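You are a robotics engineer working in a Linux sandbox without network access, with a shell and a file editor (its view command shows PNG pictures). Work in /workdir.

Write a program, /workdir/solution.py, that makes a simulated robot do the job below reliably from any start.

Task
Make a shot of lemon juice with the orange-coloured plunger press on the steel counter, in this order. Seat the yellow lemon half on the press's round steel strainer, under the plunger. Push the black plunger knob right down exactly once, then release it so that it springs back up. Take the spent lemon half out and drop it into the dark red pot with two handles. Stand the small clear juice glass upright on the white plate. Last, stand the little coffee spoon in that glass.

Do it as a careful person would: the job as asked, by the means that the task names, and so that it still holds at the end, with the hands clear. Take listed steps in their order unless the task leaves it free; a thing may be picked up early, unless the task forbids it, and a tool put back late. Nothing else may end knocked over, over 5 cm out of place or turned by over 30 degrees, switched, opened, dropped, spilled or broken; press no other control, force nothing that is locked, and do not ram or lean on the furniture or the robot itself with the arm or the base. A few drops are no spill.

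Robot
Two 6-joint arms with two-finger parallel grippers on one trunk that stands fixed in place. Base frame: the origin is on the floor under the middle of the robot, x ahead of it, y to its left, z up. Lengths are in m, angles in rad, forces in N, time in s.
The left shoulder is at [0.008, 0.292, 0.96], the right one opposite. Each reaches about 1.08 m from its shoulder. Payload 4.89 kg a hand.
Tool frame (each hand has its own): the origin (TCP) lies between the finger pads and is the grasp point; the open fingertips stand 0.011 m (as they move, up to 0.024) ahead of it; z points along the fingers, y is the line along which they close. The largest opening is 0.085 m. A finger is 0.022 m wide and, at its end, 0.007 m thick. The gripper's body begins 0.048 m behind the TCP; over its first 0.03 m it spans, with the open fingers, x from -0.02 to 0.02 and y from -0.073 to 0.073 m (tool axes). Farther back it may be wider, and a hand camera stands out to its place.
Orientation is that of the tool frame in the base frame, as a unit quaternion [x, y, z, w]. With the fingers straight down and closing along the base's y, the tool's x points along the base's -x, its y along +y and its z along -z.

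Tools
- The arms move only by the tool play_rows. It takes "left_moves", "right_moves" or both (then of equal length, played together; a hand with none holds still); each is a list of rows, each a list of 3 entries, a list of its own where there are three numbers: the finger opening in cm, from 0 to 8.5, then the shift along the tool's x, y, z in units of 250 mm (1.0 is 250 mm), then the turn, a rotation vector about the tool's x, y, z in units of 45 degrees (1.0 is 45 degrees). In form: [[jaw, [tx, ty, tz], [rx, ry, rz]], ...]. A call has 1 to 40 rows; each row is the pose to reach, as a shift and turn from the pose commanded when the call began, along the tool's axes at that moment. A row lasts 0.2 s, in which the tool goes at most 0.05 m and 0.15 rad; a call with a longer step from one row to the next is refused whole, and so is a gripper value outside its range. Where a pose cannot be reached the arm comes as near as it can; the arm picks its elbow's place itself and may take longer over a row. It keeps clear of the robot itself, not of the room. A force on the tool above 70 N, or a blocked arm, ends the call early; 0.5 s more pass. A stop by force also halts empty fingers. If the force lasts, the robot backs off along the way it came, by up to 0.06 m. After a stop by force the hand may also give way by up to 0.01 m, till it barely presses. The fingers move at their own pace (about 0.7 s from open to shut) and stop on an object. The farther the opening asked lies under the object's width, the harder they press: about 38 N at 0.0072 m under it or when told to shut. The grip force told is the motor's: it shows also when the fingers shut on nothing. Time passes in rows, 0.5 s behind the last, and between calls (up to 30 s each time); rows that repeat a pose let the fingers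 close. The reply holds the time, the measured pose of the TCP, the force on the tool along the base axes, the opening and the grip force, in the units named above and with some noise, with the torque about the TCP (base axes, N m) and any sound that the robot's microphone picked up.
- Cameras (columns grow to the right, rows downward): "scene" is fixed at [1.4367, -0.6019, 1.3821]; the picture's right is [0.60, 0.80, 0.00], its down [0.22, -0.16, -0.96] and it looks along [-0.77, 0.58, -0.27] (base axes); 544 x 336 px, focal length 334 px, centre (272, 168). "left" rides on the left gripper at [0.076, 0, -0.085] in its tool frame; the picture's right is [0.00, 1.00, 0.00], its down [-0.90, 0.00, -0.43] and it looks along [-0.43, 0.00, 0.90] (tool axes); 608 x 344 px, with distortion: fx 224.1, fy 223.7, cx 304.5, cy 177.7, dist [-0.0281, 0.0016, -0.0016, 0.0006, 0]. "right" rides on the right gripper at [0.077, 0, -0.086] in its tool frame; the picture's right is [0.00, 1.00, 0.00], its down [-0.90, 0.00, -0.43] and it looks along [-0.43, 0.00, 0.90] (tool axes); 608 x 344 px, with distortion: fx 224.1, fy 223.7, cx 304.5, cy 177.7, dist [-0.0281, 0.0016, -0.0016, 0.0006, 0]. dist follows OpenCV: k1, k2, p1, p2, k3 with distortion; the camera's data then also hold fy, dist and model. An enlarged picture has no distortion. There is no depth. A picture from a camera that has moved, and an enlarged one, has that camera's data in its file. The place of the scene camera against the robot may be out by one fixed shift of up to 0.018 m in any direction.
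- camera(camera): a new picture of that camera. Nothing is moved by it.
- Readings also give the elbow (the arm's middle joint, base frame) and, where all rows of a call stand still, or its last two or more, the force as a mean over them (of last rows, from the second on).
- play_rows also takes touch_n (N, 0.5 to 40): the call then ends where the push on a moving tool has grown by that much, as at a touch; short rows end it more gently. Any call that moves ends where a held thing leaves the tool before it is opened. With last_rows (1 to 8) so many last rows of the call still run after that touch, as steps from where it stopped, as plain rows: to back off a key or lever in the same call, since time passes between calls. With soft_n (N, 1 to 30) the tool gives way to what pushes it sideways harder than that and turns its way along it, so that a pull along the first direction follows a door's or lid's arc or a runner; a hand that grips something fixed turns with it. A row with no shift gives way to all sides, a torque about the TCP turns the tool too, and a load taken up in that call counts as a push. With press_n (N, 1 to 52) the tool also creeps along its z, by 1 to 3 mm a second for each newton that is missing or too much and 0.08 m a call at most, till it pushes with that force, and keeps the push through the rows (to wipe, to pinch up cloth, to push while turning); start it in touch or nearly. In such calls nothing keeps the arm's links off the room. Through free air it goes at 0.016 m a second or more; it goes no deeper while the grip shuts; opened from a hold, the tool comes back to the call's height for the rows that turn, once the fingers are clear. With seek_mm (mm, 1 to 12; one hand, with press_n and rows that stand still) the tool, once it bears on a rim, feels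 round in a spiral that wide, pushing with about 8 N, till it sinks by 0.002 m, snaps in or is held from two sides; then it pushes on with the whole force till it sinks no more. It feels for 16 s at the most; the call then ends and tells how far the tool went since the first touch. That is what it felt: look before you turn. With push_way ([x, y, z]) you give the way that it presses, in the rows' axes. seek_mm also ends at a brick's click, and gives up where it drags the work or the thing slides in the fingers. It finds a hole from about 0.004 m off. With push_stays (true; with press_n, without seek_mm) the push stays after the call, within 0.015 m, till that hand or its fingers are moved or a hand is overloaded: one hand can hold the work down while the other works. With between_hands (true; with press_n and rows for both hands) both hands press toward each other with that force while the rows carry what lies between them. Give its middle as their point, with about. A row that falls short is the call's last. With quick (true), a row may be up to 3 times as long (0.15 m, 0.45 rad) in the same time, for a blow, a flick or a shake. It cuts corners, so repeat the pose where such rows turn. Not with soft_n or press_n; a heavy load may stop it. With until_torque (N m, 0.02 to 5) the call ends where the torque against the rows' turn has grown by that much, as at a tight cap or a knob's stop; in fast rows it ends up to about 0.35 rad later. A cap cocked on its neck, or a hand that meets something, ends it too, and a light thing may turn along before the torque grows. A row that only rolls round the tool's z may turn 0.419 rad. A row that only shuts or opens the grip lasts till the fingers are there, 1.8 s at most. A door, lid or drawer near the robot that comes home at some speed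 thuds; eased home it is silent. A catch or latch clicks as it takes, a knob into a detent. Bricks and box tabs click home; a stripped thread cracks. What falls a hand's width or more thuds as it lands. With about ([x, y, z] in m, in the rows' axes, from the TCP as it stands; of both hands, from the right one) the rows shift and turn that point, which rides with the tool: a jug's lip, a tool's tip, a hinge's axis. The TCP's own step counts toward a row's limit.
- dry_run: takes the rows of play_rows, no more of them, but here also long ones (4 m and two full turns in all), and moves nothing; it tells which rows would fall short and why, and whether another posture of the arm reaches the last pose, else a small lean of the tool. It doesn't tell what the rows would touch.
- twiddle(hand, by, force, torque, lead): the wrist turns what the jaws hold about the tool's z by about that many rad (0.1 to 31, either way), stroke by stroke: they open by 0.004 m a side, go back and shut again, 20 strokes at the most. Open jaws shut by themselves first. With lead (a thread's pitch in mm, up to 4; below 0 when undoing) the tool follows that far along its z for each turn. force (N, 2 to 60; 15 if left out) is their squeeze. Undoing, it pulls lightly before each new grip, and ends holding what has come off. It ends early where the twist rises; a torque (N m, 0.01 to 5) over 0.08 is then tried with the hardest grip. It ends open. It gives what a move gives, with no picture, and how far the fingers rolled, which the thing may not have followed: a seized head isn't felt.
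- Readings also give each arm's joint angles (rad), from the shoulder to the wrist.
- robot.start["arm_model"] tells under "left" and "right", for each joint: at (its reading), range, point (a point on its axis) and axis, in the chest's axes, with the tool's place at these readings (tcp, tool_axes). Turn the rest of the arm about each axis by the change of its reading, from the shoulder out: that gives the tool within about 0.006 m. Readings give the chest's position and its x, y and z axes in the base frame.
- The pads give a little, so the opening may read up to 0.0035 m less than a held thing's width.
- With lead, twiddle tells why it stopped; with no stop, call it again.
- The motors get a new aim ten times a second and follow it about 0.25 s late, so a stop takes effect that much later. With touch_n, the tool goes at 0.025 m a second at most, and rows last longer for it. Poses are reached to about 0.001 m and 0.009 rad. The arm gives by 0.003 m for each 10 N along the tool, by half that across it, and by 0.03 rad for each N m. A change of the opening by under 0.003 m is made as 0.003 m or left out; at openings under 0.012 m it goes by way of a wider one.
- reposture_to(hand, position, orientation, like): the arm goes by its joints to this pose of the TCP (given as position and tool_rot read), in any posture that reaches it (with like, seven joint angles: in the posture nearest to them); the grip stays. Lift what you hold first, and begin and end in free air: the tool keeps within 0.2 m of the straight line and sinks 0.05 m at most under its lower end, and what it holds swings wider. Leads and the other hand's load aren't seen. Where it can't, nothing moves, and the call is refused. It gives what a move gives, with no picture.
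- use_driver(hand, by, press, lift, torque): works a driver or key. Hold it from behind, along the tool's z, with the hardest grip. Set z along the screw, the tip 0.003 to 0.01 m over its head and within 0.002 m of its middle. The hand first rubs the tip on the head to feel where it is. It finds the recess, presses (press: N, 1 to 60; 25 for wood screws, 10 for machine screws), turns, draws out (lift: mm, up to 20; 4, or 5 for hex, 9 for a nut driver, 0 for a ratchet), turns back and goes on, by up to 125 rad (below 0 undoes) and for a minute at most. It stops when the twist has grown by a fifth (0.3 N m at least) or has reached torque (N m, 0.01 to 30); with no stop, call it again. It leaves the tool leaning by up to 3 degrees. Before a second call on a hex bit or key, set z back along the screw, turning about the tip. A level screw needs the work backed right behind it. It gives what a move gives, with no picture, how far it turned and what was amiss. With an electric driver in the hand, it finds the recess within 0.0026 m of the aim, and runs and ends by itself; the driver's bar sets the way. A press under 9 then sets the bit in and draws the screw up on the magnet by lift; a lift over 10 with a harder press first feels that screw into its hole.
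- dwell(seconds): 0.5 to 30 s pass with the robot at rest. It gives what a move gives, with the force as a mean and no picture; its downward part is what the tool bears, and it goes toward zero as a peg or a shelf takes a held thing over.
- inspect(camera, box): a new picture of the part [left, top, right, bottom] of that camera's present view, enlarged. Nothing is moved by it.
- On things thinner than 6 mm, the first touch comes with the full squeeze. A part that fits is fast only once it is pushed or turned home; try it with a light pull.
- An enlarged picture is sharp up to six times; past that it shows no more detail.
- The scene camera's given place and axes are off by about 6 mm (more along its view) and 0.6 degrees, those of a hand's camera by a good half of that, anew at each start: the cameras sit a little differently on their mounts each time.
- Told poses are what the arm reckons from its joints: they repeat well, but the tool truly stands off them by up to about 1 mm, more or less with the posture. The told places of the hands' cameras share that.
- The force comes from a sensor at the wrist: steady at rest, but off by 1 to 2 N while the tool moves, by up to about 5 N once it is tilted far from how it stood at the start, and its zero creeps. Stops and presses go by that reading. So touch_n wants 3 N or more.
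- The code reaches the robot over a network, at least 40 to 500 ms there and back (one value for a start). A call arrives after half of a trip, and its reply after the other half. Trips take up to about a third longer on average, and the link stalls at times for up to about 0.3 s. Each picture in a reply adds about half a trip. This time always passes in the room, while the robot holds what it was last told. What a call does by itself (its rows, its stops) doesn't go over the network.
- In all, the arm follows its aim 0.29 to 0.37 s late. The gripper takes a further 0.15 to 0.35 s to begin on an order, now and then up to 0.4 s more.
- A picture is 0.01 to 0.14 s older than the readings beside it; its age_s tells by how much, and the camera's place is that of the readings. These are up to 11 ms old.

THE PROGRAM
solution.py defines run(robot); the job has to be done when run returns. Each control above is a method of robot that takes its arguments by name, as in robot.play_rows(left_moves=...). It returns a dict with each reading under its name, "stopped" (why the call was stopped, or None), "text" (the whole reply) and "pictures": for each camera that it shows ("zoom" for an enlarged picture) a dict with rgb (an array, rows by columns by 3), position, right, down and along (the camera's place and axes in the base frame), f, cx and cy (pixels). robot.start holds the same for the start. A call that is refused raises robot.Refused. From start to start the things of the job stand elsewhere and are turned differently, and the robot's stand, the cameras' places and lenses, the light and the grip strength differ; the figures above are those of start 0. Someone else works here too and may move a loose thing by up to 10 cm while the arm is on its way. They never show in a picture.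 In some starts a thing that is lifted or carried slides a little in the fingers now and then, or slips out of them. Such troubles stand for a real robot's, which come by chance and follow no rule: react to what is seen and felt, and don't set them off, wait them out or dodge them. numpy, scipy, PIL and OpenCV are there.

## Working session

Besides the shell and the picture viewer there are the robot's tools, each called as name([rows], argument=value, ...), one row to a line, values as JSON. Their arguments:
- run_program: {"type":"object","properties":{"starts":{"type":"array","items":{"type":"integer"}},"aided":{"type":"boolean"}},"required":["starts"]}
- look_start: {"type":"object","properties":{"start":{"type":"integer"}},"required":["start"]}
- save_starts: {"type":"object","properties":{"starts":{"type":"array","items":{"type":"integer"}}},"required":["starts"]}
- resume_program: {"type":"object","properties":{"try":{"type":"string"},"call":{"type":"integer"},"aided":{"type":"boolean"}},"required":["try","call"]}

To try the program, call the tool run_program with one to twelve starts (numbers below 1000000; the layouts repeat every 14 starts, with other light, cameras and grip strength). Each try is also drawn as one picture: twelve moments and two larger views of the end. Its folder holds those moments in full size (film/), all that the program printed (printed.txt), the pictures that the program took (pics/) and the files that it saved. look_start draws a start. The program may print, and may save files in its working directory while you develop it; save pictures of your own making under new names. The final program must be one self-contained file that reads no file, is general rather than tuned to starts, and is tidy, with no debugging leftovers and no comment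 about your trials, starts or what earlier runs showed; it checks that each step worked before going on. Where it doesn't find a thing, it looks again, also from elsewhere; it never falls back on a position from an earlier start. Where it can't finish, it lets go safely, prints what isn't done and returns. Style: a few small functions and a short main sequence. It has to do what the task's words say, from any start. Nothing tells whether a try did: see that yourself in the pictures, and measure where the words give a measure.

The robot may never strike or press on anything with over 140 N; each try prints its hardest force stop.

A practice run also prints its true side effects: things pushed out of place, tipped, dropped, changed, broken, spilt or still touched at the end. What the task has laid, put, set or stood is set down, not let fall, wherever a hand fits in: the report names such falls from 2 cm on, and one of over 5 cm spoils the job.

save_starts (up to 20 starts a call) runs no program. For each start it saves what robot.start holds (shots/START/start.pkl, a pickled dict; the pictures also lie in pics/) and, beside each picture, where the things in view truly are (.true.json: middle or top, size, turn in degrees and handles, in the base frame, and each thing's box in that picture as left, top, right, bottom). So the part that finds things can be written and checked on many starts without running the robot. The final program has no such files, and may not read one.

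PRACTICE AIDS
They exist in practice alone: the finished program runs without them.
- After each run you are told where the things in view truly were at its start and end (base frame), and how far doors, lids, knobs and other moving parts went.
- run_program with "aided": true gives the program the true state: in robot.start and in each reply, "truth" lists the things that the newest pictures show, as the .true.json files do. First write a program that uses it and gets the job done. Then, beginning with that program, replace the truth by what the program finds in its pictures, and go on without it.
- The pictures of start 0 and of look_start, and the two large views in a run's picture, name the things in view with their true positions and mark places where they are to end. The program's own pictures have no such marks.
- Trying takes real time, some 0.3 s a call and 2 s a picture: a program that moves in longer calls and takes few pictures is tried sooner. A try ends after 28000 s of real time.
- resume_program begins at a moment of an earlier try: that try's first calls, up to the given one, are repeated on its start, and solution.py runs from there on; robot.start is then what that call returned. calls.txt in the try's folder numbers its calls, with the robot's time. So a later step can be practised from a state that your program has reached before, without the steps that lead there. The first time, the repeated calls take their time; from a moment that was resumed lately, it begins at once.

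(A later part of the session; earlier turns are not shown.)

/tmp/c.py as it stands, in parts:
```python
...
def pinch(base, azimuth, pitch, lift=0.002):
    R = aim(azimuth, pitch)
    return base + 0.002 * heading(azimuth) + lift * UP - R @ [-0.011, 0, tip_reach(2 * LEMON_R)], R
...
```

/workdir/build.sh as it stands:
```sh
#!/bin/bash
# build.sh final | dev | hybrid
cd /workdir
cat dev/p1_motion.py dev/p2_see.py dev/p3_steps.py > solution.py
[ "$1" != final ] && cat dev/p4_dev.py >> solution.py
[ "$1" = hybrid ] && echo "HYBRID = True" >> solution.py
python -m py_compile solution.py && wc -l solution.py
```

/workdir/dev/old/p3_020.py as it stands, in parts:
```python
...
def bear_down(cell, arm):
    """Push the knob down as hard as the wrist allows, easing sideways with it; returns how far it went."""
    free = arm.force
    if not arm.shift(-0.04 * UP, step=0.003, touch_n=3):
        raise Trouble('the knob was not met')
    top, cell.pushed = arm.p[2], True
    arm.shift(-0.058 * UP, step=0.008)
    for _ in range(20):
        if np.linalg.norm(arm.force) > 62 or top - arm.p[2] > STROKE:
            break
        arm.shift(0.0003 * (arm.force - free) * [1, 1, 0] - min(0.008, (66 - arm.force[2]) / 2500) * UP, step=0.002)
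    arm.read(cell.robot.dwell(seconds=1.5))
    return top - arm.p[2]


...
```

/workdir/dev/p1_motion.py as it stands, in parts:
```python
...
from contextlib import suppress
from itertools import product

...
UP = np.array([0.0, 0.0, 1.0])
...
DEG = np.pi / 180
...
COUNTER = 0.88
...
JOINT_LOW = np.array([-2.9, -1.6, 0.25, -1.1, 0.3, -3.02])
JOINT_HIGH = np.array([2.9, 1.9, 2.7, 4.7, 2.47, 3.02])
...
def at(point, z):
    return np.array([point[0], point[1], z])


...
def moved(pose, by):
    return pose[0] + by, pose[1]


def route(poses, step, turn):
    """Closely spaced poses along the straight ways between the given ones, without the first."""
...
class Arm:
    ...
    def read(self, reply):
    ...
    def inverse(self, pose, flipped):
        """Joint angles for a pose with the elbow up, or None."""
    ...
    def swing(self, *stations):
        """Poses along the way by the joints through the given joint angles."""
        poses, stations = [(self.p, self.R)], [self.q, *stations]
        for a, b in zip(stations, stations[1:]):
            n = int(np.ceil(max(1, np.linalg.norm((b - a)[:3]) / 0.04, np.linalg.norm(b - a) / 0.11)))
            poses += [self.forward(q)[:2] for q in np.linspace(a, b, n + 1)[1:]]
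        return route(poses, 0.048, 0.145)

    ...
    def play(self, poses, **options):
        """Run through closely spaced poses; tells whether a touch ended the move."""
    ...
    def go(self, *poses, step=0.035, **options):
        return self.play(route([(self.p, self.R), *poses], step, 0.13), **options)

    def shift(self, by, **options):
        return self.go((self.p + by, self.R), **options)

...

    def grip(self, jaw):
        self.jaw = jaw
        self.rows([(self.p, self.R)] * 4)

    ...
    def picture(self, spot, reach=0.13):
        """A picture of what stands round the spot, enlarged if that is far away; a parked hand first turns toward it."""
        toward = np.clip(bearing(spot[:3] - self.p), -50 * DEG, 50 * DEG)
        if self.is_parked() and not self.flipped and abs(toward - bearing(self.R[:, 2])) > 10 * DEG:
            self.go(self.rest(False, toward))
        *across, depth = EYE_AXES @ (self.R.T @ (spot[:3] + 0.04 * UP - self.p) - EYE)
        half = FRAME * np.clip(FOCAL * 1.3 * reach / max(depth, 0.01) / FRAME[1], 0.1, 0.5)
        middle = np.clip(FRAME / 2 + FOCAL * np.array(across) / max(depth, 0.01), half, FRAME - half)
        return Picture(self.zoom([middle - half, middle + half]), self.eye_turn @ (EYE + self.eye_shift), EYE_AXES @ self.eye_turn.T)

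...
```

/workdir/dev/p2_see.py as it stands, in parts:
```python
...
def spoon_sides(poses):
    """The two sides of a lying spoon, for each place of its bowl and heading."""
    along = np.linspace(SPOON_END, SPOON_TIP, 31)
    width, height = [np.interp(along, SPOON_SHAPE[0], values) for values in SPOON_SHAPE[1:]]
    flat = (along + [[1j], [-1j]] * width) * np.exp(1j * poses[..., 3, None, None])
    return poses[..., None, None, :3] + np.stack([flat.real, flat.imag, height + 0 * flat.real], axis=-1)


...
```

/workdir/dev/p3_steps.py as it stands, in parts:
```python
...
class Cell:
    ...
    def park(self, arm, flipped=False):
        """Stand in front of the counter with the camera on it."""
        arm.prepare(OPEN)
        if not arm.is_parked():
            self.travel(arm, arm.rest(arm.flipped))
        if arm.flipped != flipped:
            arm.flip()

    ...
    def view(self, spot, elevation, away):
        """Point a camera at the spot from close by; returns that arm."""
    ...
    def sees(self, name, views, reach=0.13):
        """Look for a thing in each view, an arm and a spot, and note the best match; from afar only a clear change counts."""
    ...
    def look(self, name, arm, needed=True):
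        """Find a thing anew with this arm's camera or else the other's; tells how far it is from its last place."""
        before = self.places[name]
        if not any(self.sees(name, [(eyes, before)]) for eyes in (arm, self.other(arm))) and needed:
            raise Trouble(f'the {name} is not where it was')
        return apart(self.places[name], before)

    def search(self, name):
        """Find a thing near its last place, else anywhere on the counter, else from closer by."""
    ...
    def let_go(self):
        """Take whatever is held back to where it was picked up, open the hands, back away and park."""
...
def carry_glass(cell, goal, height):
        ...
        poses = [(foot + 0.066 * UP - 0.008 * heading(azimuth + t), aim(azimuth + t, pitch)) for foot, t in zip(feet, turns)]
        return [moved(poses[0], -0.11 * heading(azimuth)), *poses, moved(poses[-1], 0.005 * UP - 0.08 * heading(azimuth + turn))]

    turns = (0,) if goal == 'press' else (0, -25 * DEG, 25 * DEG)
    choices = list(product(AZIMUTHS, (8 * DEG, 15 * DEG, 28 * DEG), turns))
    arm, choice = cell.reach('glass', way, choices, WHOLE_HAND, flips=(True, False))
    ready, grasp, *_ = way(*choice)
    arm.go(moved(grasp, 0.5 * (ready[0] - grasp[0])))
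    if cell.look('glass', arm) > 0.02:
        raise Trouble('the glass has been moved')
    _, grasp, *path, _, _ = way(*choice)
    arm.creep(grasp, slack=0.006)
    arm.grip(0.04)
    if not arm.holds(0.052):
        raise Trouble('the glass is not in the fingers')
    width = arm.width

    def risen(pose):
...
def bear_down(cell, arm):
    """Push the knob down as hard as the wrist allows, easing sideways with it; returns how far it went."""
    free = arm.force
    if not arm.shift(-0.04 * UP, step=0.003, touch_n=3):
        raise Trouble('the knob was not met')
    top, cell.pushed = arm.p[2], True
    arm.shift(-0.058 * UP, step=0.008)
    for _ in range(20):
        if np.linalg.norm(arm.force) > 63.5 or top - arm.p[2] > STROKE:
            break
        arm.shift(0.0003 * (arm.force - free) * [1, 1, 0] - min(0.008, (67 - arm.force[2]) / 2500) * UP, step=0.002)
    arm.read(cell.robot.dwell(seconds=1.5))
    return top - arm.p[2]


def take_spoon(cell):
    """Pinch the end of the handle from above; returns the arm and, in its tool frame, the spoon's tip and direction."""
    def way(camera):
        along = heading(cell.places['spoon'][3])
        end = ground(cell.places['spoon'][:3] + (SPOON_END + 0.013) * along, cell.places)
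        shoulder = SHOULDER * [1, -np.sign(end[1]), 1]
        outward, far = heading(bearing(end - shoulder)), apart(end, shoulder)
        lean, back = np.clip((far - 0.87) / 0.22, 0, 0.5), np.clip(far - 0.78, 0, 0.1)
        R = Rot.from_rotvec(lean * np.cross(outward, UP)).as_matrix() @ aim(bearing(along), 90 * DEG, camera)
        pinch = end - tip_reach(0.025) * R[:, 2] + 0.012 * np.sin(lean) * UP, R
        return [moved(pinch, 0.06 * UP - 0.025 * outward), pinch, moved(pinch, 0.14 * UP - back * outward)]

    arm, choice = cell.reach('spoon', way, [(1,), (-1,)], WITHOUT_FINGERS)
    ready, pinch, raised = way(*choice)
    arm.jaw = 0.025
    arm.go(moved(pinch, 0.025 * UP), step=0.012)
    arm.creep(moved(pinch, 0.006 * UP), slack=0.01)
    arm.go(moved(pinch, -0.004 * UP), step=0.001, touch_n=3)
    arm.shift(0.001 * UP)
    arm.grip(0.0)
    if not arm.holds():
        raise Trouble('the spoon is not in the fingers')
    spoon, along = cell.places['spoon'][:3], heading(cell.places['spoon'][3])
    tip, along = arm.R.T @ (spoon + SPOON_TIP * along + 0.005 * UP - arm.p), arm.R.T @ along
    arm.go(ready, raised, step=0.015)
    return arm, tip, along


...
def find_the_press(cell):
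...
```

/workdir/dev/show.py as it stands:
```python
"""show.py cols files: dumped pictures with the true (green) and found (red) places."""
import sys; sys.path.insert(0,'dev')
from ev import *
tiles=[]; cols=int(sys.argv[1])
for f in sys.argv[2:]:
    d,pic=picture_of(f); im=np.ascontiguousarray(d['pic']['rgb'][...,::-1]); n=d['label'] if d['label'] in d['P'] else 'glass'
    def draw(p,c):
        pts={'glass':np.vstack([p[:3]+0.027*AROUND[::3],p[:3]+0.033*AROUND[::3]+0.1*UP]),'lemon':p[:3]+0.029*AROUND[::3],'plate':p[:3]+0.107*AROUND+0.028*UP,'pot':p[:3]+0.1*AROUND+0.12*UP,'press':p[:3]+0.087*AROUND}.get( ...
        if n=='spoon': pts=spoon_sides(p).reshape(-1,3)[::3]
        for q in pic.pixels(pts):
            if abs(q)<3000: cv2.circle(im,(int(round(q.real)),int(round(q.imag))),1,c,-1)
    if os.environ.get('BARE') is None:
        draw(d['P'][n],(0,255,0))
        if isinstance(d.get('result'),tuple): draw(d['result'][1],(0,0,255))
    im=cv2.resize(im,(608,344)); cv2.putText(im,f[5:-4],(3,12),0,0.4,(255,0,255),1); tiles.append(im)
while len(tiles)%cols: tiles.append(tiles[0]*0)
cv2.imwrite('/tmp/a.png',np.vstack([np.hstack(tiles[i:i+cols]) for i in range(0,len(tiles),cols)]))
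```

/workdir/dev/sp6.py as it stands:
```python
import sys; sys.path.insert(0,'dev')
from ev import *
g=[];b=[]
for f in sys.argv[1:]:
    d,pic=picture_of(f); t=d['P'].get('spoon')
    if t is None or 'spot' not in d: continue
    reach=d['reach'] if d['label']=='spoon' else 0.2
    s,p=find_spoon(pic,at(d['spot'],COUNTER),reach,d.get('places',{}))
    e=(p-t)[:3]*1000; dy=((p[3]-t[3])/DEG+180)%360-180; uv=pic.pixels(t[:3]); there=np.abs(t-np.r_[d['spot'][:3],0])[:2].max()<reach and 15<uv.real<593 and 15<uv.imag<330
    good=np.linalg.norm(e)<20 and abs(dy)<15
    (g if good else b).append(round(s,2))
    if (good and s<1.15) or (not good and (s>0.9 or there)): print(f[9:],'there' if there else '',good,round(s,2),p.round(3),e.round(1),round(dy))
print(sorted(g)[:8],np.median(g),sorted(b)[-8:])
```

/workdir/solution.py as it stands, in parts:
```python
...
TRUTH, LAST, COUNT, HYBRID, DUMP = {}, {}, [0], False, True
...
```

```bash
cd /workdir; cp dev/p2_see.py dev/old/p2_022.py; cp dev/p3_steps.py dev/old/p3_022.py; cp dev/p1_motion.py dev/old/p1_022.py
python - <<'E'
s=open('dev/p3_steps.py').read()
s=s.replace("arm.go(moved(pinch, 0.025 * UP), step=0.012)","arm.go(moved(pinch, 0.04 * UP), step=0.008)")
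s=s.replace("""    if cell.look('glass', arm) > 0.02:
        raise""","""    if not cell.sees('glass', [(arm, cell.places['glass'])], 0.008):
        raise""")
s=s.replace("> 63.5 or top","> 62.5 or top").replace("(67 - arm.force[2])","(66 - arm.force[2])")
open('dev/p3_steps.py','w').write(s)
s=open('dev/p1_motion.py').read()
s=s.replace("FOCAL * 1.3 * reach / max(depth, 0.01)","FOCAL * 1.3 * max(reach, 0.13) / max(depth, 0.01)")
open('dev/p1_motion.py','w').write(s)
E
grep -n "63\|62" dev/old/p3_020.py | head -3
cat > dev/collect.py <<'E'


def run(robot):
    cell = Cell(robot); find_the_press(cell); cell.search('spoon')
    rng = np.random.default_rng(int(1e4 * abs(cell.places['spoon'][1])))
    cell.arms[0].picture(cell.places['press'] + [0, -0.55, 0], 0.3)
    def gaps(pts):
        c = lambda n: np.array(TRUTH[n]['centre'][:2]); d = np.abs(pts[:, :2] - c('chopping board')) - [0.15, 0.1]
        return np.array([np.linalg.norm(pts[:, :2] - c('serving platter'), axis=1).min() - 0.11, np.linalg.norm(pts[:, :2] - c('clay dish'), axis=1).min() - 0.068,
                         np.linalg.norm(np.maximum(d, 0), axis=1).min()])
    for k in range(6):
        try:
            cell.search('spoon')
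            arm, tip, along = take_spoon(cell); sp = cell.places['spoon']; pinch = arm.carried[0]
            for _ in range(20000):
                turn = rng.uniform(-1.2, 1.2); Rz = Rot.from_rotvec(turn * UP).as_matrix(); by = np.r_[rng.uniform(-0.2, 0.2, 2), 0]
                new = np.r_[pinch[0] + by + Rz @ (sp[:3] - pinch[0]), sp[3] + turn]; pts = spoon_sides(new).reshape(-1, 3); g = gaps(pts)
                put = pinch[0] + by + 0.002 * UP, Rz @ pinch[1]
                if (0.004 < g[k % 3] < 0.02 and g.min() > 0.004 and gaps(put[0][None]).min() > 0.03 and pts[:, 0].min() > cell.places['press'][0] - 0.22 and pts[:, 0].max() < cell.places['press'][0] + 0.12
                        and pts[:, 1].max() < cell.places['press'][1] - 0.25 and all(arm.inverse(moved(put, z * UP), False) is not None for z in (0, 0.1))
                        and abs(arm.inverse(put, False)[5] - arm.q[5]) < 2):
                    break
            else:
                put = moved(pinch, 0.002 * UP); new = sp
            arm.go(moved(put, 0.1 * UP)); arm.go(moved(put, 0.02 * UP), step=0.02); arm.go(put, step=0.003, touch_n=4); arm.grip(0.025); arm.go(moved(put, 0.1 * UP))
            cell.park(arm); cell.places['spoon'] = np.r_[at(new + np.r_[rng.uniform(-.05, .05, 2), 0, 0], COUNTER), new[3]]
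            cell.sees('spoon', [(arm, cell.places['spoon'])], 0.2)
            cell.view(cell.places['spoon'], 70 * DEG, 0.4); cell.sees('spoon', [(arm, cell.places['spoon'])], 0.2); cell.park(arm)
        except (Trouble, robot.Refused) as t:
            print(t); cell.let_go()
E
./build.sh hybrid; cat dev/collect.py >> solution.py
```

```text
212:        arm.grip(0.062)
235:        if np.linalg.norm(arm.force) > 62 or top - arm.p[2] > STROKE:
352:        inside = at(cell.places['pot'], COUNTER + 0.062) + 0.03 * heading(azimuth), aim(azimuth, 65 * DEG)
1091 solution.py
```

run_program(starts=[58,59,61,63], aided=true)

```text
start 58: the program ran to its end; ended at 378 s after 188 calls; force stops 0; side effects: none; picture: runs/023_start58/film.png
truly, at the start (base frame, m): lemon half middle [0.759, -0.279, 0.902], turned -166.0 degrees; citrus press strainer top [0.88, -0.06, 1.034], turned 90.0 degrees; citrus press plunger middle [0.88, -0.06, 1.193], slid to -0.0 (shut 0.0, open 0.086); enamel pot middle [0.976, 0.323, 0.94], turned -74.0 degrees; small glass middle [0.902, -0.028, 0.942], turned 121.0 degrees; serving platter middle [0.798, -0.27, 0.894], turned -166.0 degrees; coffee spoon middle [0.875, -0.478, 0.885], turned 114.0 degrees
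truly, at the end (base frame, m): lemon half middle [0.759, -0.279, 0.902], turned -166.0 degrees; citrus press strainer top [0.88, -0.06, 1.034], turned 90.0 degrees; citrus press plunger middle [0.88, -0.06, 1.193], slid to -0.0 (shut 0.0, open 0.086); enamel pot middle [0.976, 0.323, 0.94], turned -74.0 degrees; small glass middle [0.902, -0.028, 0.942], turned 121.0 degrees; serving platter middle [0.798, -0.27, 0.894], turned -166.0 degrees; coffee spoon middle [0.753, -0.61, 0.896], turned 51.0 degrees
truly, parts that move: citrus press plunger slides from 0 (shut) to 86 (open) mm: -0 at the start, -0 to -0 on the way, -0 at the end; brava sauce pump head slides from 0 (shut) to 30 (open) mm: -0 at the start, -0 to -0 on the way, -0 at the end; napkin drawer slides from 0 (shut) to 400 (open) mm: 0 at the start, 0 to 0 on the way, 0 at the end; toaster cancel button slides from 0 (shut) to 2 (open) mm: -0 at the start, -0 to -0 on the way, -0 at the end; alioli pump head slides from 0 (shut) to 30 (open) mm: -0 at the start, -0 to -0 on the way, -0 at the end; toaster browning dial turns from 0 (shut) to 250 (open) degrees: 100 at the start, 100 to 100 on the way, 100 at the end; toaster lever slides from 0 (shut) to 76 (open) mm: -0 at the start, -0 to -0 on the way, -0 at the end; dish cupboard left door turns from 0 (shut) to 105 (open) degrees: 0 at the start, 0 to 0 on the way, 0 at the end
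something is in the way
something is in the way
something is in the way

start 59: the program ran to its end; ended at 487 s after 239 calls; force stops 0; side effects: none; picture: runs/023_start59/film.png
truly, at the start (base frame, m): lemon half middle [0.807, -0.171, 0.902], turned 69.0 degrees; citrus press strainer top [0.83, -0.01, 1.034], turned 90.0 degrees; citrus press plunger middle [0.83, -0.01, 1.193], slid to -0.0 (shut 0.0, open 0.086); enamel pot middle [0.764, 0.302, 0.94], turned 142.0 degrees; small glass middle [0.83, -0.01, 0.942], turned -90.0 degrees; serving platter middle [0.793, -0.209, 0.894], turned 69.0 degrees; coffee spoon middle [0.702, -0.476, 0.885], turned 128.0 degrees
truly, at the end (base frame, m): lemon half middle [0.807, -0.171, 0.902], turned 69.0 degrees; citrus press strainer top [0.83, -0.01, 1.034], turned 90.0 degrees; citrus press plunger middle [0.83, -0.01, 1.193], slid to -0.0 (shut 0.0, open 0.086); enamel pot middle [0.764, 0.302, 0.94], turned 142.0 degrees; small glass middle [0.83, -0.01, 0.942], turned -90.0 degrees; serving platter middle [0.793, -0.209, 0.894], turned 69.0 degrees; coffee spoon middle [0.742, -0.566, 0.896], turned 37.0 degrees
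truly, parts that move: citrus press plunger slides from 0 (shut) to 86 (open) mm: -0 at the start, -0 to -0 on the way, -0 at the end; brava sauce pump head slides from 0 (shut) to 30 (open) mm: -0 at the start, -0 to -0 on the way, -0 at the end; alioli pump head slides from 0 (shut) to 30 (open) mm: -0 at the start, -0 to -0 on the way, -0 at the end; napkin drawer slides from 0 (shut) to 400 (open) mm: 0 at the start, 0 to 0 on the way, 0 at the end; toaster browning dial turns from 0 (shut) to 250 (open) degrees: 100 at the start, 100 to 100 on the way, 100 at the end; toaster lever slides from 0 (shut) to 76 (open) mm: -0 at the start, -0 to -0 on the way, -0 at the end; toaster cancel button slides from 0 (shut) to 2 (open) mm: -0 at the start, -0 to -0 on the way, -0 at the end

start 61: the program ran to its end; ended at 377 s after 173 calls; force stops 0; side effects: none; picture: runs/023_start61/film.png
truly, at the start (base frame, m): lemon half middle [0.645, -0.24, 0.902], turned 168.0 degrees; citrus press strainer top [0.78, -0.06, 1.034], turned 90.0 degrees; citrus press plunger middle [0.78, -0.06, 1.193], slid to -0.0 (shut 0.0, open 0.086); enamel pot middle [0.686, 0.296, 0.94], turned -161.0 degrees; small glass middle [0.797, -0.025, 0.942], turned -26.0 degrees; serving platter middle [0.684, -0.248, 0.894], turned 168.0 degrees; coffee spoon middle [0.632, -0.498, 0.885], turned -159.0 degrees
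truly, at the end (base frame, m): lemon half middle [0.645, -0.24, 0.902], turned 168.0 degrees; citrus press strainer top [0.78, -0.06, 1.034], turned 90.0 degrees; citrus press plunger middle [0.78, -0.06, 1.193], slid to -0.0 (shut 0.0, open 0.086); enamel pot middle [0.686, 0.296, 0.94], turned -161.0 degrees; small glass middle [0.797, -0.025, 0.942], turned -26.0 degrees; serving platter middle [0.684, -0.248, 0.894], turned 168.0 degrees; coffee spoon middle [0.719, -0.644, 0.904], turned -19.0 degrees
truly, parts that move: citrus press plunger slides from 0 (shut) to 86 (open) mm: -0 at the start, -0 to -0 on the way, -0 at the end; brava sauce pump head slides from 0 (shut) to 30 (open) mm: -0 at the start, -0 to -0 on the way, -0 at the end; alioli pump head slides from 0 (shut) to 30 (open) mm: -0 at the start, -0 to -0 on the way, -0 at the end; napkin drawer slides from 0 (shut) to 400 (open) mm: 0 at the start, 0 to 0 on the way, 0 at the end; toaster browning dial turns from 0 (shut) to 250 (open) degrees: 100 at the start, 100 to 100 on the way, 100 at the end; dish cupboard left door turns from 0 (shut) to 105 (open) degrees: 0 at the start, 0 to 0 on the way, 0 at the end; toaster cancel button slides from 0 (shut) to 2 (open) mm: -0 at the start, -0 to -0 on the way, -0 at the end
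the spoon is not in the fingers
something is in the way
something is in the way
something is in the way

start 63: the program crashed; ended at 116 s after 68 calls; force stops 0; side effects: none; picture: runs/023_start63/film.png
truly, at the start (base frame, m): lemon half middle [0.737, -0.219, 0.902], turned 106.0 degrees; citrus press strainer top [0.88, -0.06, 1.034], turned 90.0 degrees; citrus press plunger middle [0.88, -0.06, 1.193], slid to -0.0 (shut 0.0, open 0.086); enamel pot middle [0.796, 0.448, 0.94], turned 98.0 degrees; small glass middle [0.88, -0.06, 0.942], turned -90.0 degrees; serving platter middle [0.748, -0.258, 0.894], turned 106.0 degrees; coffee spoon middle [0.839, -0.545, 0.885], turned -131.0 degrees
truly, at the end (base frame, m): lemon half middle [0.737, -0.219, 0.902], turned 106.0 degrees; citrus press strainer top [0.88, -0.06, 1.034], turned 90.0 degrees; citrus press plunger middle [0.88, -0.06, 1.193], slid to -0.0 (shut 0.0, open 0.086); enamel pot middle [0.796, 0.448, 0.94], turned 98.0 degrees; small glass middle [0.88, -0.06, 0.942], turned -90.0 degrees; serving platter middle [0.748, -0.258, 0.894], turned 106.0 degrees; coffee spoon middle [0.855, -0.336, 0.885], turned -129.0 degrees; clay dish middle [1.02, -0.46, 0.896], turned 90.0 degrees; brava sauce pump head middle [1.16, -0.3, 1.113], slid to -0.0 (shut 0.0, open 0.03); alioli pump head middle [1.16, -0.48, 1.113], slid to -0.0 (shut 0.0, open 0.03); slice of bread middle [0.769, -0.71, 0.907]
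truly, parts that move: citrus press plunger slides from 0 (shut) to 86 (open) mm: -0 at the start, -0 to -0 on the way, -0 at the end; brava sauce pump head slides from 0 (shut) to 30 (open) mm: -0 at the start, -0 to -0 on the way, -0 at the end; napkin drawer slides from 0 (shut) to 400 (open) mm: 0 at the start, 0 to 0 on the way, 0 at the end; alioli pump head slides from 0 (shut) to 30 (open) mm: -0 at the start, -0 to -0 on the way, -0 at the end; toaster cancel button slides from 0 (shut) to 2 (open) mm: -0 at the start, -0 to -0 on the way, -0 at the end; toaster browning dial turns from 0 (shut) to 250 (open) degrees: 100 at the start, 100 to 100 on the way, 100 at the end
stopped in row 6 (right hand): the held thing left the tool
Traceback (most recent call last):
  File "solution.py", line 1116, in run
    arm.go(moved(put, 0.1 * UP)); arm.go(moved(put, 0.02 * UP), step=0.02); arm.go(put, step=0.003, touch_n=4); arm.grip(0.025); arm.go(moved(put, 0.1 * UP))
    ~~~~~~^^^^^^^^^^^^^^^^^^^^^^
  File "solution.py", line 173, in go
    return self.play(route([(self.p, self.R), *poses], step, 0.13), **options)
           ~~~~~~~~~^^^^^^^^^^^^^^^^^^^^^^^^^^^^^^^^^^^^^^^^^^^^^^^^^^^^^^^^^^
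  File "solution.py", line 167, in play
    raise Trouble(reply['stopped'].split(';')[0])
<run_path>.Trouble: stopped in row 6 (right hand): the held thing left the tool

During handling of the above exception, another exception occurred:

Traceback (most recent call last):
  File "solution.py", line 1121, in run
    print(t); cell.let_go()
              ~~~~~~~~~~~^^
  File "solution.py", line 665, in let_go
    arm.shift(0.01 * UP - 0.1 * arm.R[:, 2], step=0.005, touch_n=10)
    ~~~~~~~~~^^^^^^^^^^^^^^^^^^^^^^^^^^^^^^^^^^^^^^^^^^^^^^^^^^^^^^^
  File "solution.py", line 176, in shift
    return self.go((self.p + by, self.R), **options)
           ~~~~~~~^^^^^^^^^^^^^^^^^^^^^^^^^^^^^^^^^^
  File "solution.py", line 173, in go
    return self.play(route([(self.p, self.R), *poses], step, 0.13), **options)
           ~~~~~~~~~^^^^^^^^^^^^^^^^^^^^^^^^^^^^^^^^^^^^^^^^^^^^^^^^^^^^^^^^^^
  File "solution.py", line 169, in play
    raise Trouble('a pose is out of reach')
<run_path>.Trouble: a pose is out of reach
```

```bash
cd /workdir; python - <<'E'
s=open('dev/p1_motion.py').read()
s=s.replace("from itertools import product","from itertools import product, takewhile")
s=s.replace("poses, stations = [(self.p, self.R)], [self.q, *stations]","poses, stations = [(self.p, self.R)], [np.clip(self.q, JOINT_LOW + 0.01, JOINT_HIGH - 0.01), *stations]")
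old="""    def grip(self, jaw):"""
new="""    def back_away(self):
        \"\"\"Draw the hand back along its fingers, as far as the arm can follow.\"\"\"
        way = route([(self.p, self.R), (self.p + 0.01 * UP - 0.1 * self.R[:, 2], self.R)], 0.005, 1)
        self.play(list(takewhile(lambda pose: self.inverse(pose, self.flipped) is not None, way)), touch_n=10)

    def grip(self, jaw):"""
s=s.replace(old,new)
open('dev/p1_motion.py','w').write(s)
s=open('dev/p3_steps.py').read()
s=s.replace("arm.shift(0.01 * UP - 0.1 * arm.R[:, 2], step=0.005, touch_n=10)","arm.back_away()")
open('dev/p3_steps.py','w').write(s)
E
grep -h "spoon" runs/023_*/log.txt | grep PIC | cut -c1-130 | awk '{print}' | grep -E "WRONG|MISSED" | head -50; grep -h "PIC.*spoon" runs/023_*/log.txt | wc -l; time python dev/sp6.py runs/02[012]*/*_spoon.pkl
```

```text
PIC 27 spoon r rng=0.75 score=0.63 at=[ 0.935 -0.242  0.88  -0.989] err=  MISSED
PIC 29 spoon r rng=0.41 score=0.84 at=[ 0.733 -0.439  0.88  -1.198] err=[ 18.5 -74.7   0. ]  MISSED
PIC 32 spoon r rng=0.17 score=0.86 at=[ 0.712 -0.352  0.88   1.891] err=[-2.5 12.5  0. ]  MISSED
PIC 35 spoon r rng=0.40 score=1.04 at=[ 0.93  -0.501  0.88  -1.92 ] err=[-1.  -1.7  0. ]  WRONG
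PIC 39 spoon r rng=0.64 score=1.18 at=[ 0.773 -0.579  0.88   1.216] err=[-4.7 -0.7  6. ] tilt 17 WRONG
PIC 42 spoon r rng=0.64 score=1.22 at=[ 0.773 -0.578  0.88   1.227] err=[-4.6 -0.3  6. ] tilt 17 WRONG
PIC 45 spoon r rng=0.64 score=1.14 at=[ 0.773 -0.575  0.88   1.25 ] err=[-4.5  3.3  6. ] tilt 17 WRONG
PIC 48 spoon r rng=0.64 score=1.05 at=[ 0.773 -0.574  0.88   1.244] err=[-5.  4.  6.] tilt 17 WRONG
PIC 27 spoon r rng=0.66 score=1.04 at=[ 0.846 -0.356  0.88   1.815] err=[ -0.7 -13.1   0. ]  WRONG
PIC 29 spoon r rng=0.40 score=0.98 at=[ 0.846 -0.357  0.88   1.81 ] err=[  0.1 -13.8   0. ]  MISSED
PIC 32 spoon r rng=0.36 score=0.78 at=[ 0.916 -0.212  0.88   0.972] err=  MISSED
PIC 33 spoon r rng=0.56 score=0.83 at=[ 0.644 -0.578  0.88   3.165] err=  MISSED
PIC 45 spoon r rng=0.75 score=0.75 at=[ 0.932 -0.206  0.88  -1.245] err=  MISSED
PIC 51 spoon r rng=0.58 score=0.74 at=[ 0.685 -0.577  0.88   3.159] err=  MISSED
PIC 53 spoon r rng=0.42 score=1.07 at=[ 0.798 -0.583  0.88   0.012] err=  WRONG
PIC 54 spoon r rng=0.65 score=1.07 at=[ 0.839 -0.418  0.88  -2.501] err=[ -2.3 -11.1   0. ]  WRONG
PIC 56 spoon r rng=0.22 score=0.79 at=[ 0.732 -0.374  0.88  -1.629] err=  MISSED
PIC 57 spoon r rng=0.63 score=0.96 at=[ 0.775 -0.539  0.88   0.977] err=[0.9 3.3 7. ] tilt 20 MISSED
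PIC 27 spoon r rng=0.59 score=1.07 at=[ 0.695 -0.553  0.88   0.948] err=[44.2 51.4  0. ]  WRONG
PIC 30 spoon r rng=0.66 score=1.14 at=[ 0.834 -0.508  0.88   2.403] err=[-2.4  9.1  0. ]  WRONG
PIC 35 spoon r rng=0.23 score=1.09 at=[ 0.835 -0.506  0.88  -1.85 ] err=[-1.6 11.5  0. ]  WRONG
PIC 36 spoon r rng=0.68 score=1.14 at=[ 0.77  -0.668  0.88  -0.285] err=[ 13.3 -11.4 -16. ] tilt 14 WRONG
PIC 38 spoon r rng=0.42 score=0.96 at=[ 0.672 -0.461  0.88  -0.873] err= tilt 14 MISSED
PIC 39 spoon r rng=0.68 score=1.21 at=[ 0.769 -0.669  0.88  -0.303] err=[ 12.  -12.3 -16. ] tilt 14 WRONG
PIC 41 spoon r rng=0.28 score=1.02 at=[ 0.786 -0.665  0.88  -0.326] err=[ 29.1  -8.3 -16. ] tilt 14 WRONG
PIC 42 spoon r rng=0.68 score=1.18 at=[ 0.769 -0.668  0.88  -0.291] err=[ 11.9 -11.3 -16. ] tilt 14 WRONG
PIC 44 spoon r rng=0.19 score=0.47 at=[ 0.653 -0.622  0.88   3.095] err= tilt 14 MISSED
PIC 45 spoon r rng=0.68 score=1.18 at=[ 0.769 -0.669  0.88  -0.297] err=[ 12.3 -11.6 -16. ] tilt 14 WRONG
PIC 47 spoon r rng=0.28 score=1.04 at=[ 0.786 -0.666  0.88  -0.332] err=[ 29.7  -8.5 -16. ] tilt 14 WRONG
76
start14/027_spoon.pkl there True 1.01 [ 0.733 -0.37   0.88   1.222] [1.4 0.7 0. ] 3
start17/027_spoon.pkl there True 0.99 [ 0.667 -0.44   0.88   2.251] [-10.4   4.6   0. ] 1
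start19/026_spoon.pkl  True 1.1 [ 0.594 -0.512  0.88  -2.775] [-1.3 -0.   0. ] 0
start26/029_spoon.pkl  False 0.93 [ 1.033  0.448  0.88  -1.6  ] [ 81.9 881.9   0. ] 179
start27/029_spoon.pkl  False 0.94 [1.023 0.421 0.88  1.798] [139.1 838.5   0. ] -141
start33/063_spoon.pkl there True 1.13 [ 0.591 -0.505  0.88  -2.88 ] [-3.7  7.5  0. ] -6
start33/064_spoon.pkl  True 1.06 [ 0.595 -0.515  0.88  -2.764] [ 0.5 -2.5  0. ] 1
start33/066_spoon.pkl  False 0.99 [ 0.923  0.2    0.88  -1.809] [328.6 711.9   0. ] 55
start34/066_spoon.pkl  False 0.96 [0.983 0.228 0.88  1.117] [190.9 805.3   0. ] -116
start36/073_spoon.pkl  False 0.91 [0.952 0.335 0.88  1.536] [100.9 725.5   0. ] 171
start36/086_spoon.pkl there True 1.09 [ 0.879 -0.217  0.88  -0.087] [ 5.6 -1.9  0. ] -1
start40/069_spoon.pkl  False 0.93 [ 0.741 -0.063  0.88  -2.658] [-209.7  370.9    0. ] 119
start41/084_spoon.pkl  False 0.9 [0.781 0.011 0.88  0.954] [-102.2  428.9    0. ] 171
start44/096_spoon.pkl there True 1.07 [ 0.854 -0.393  0.88   1.92 ] [ 2.1 -1.9  0. ] -2
start44/098_spoon.pkl there False 0.83 [ 0.855 -0.376  0.88   0.07 ] [ 3.3 14.4  0. ] -108
start44/099_spoon.pkl there False 0.7 [ 0.897 -0.408  0.88  -2.106] [ 44.7 -16.7   0. ] 127
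start44/105_spoon.pkl there True 0.97 [ 0.853 -0.39   0.88   1.908] [1.4 1.1 0. ] -3
start44/107_spoon.pkl there False 0.76 [ 0.85 -0.4   0.88 -0.39] [-2.3 -9.   0. ] -134
start44/111_spoon.pkl there False 0.77 [ 0.848 -0.393  0.88  -0.197] [-3.8 -2.1  0. ] -123
start44/113_spoon.pkl there False 1.08 [ 0.859 -0.389  0.88  -2.49 ] [7.4 1.9 0. ] 105
start44/115_spoon.pkl there True 1.02 [ 0.851 -0.391  0.88   1.961] [-1.  -0.3  0. ] 0
start47/067_spoon.pkl  True 1.13 [ 0.592 -0.512  0.88  -2.769] [-2.2  0.3  0. ] 0
start50/071_spoon.pkl  False 0.91 [ 0.952  0.293  0.88  -1.827] [101.  683.7   0. ] -22
start51/066_spoon.pkl  False 0.91 [ 0.968  0.155  0.88  -2.031] [154.2 549.5   0. ] -58
[np.float64(0.97), np.float64(0.99), np.float64(1.01), np.float64(1.02), np.float64(1.06), np.float64(1.07), np.float64(1.09), np.float64(1.1)] 1.36 [np.float64(0.91), np.float64(0.91), np.float64(0.93), np.float64(0.93), np.float64(0.94), np.float64(0.96), np.float64(0.99), np.float64(1.08)]
real	3m48.048s
user	3m35.168s
sys	0m11.435s
```

```bash
cd /workdir; python dev/show.py 3 runs/023_start58/{027,029,032,035}_spoon.pkl runs/023_start59/{027,029,032,045,053,054}_spoon.pkl runs/023_start61/{027,030,035}_spoon.pkl runs/023_start59/{033,051}_spoon.pkl; python -c "
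import cv2; a=cv2.imread('/tmp/a.png'); print(a.shape)"
```

```text
(1720, 1824, 3)
```

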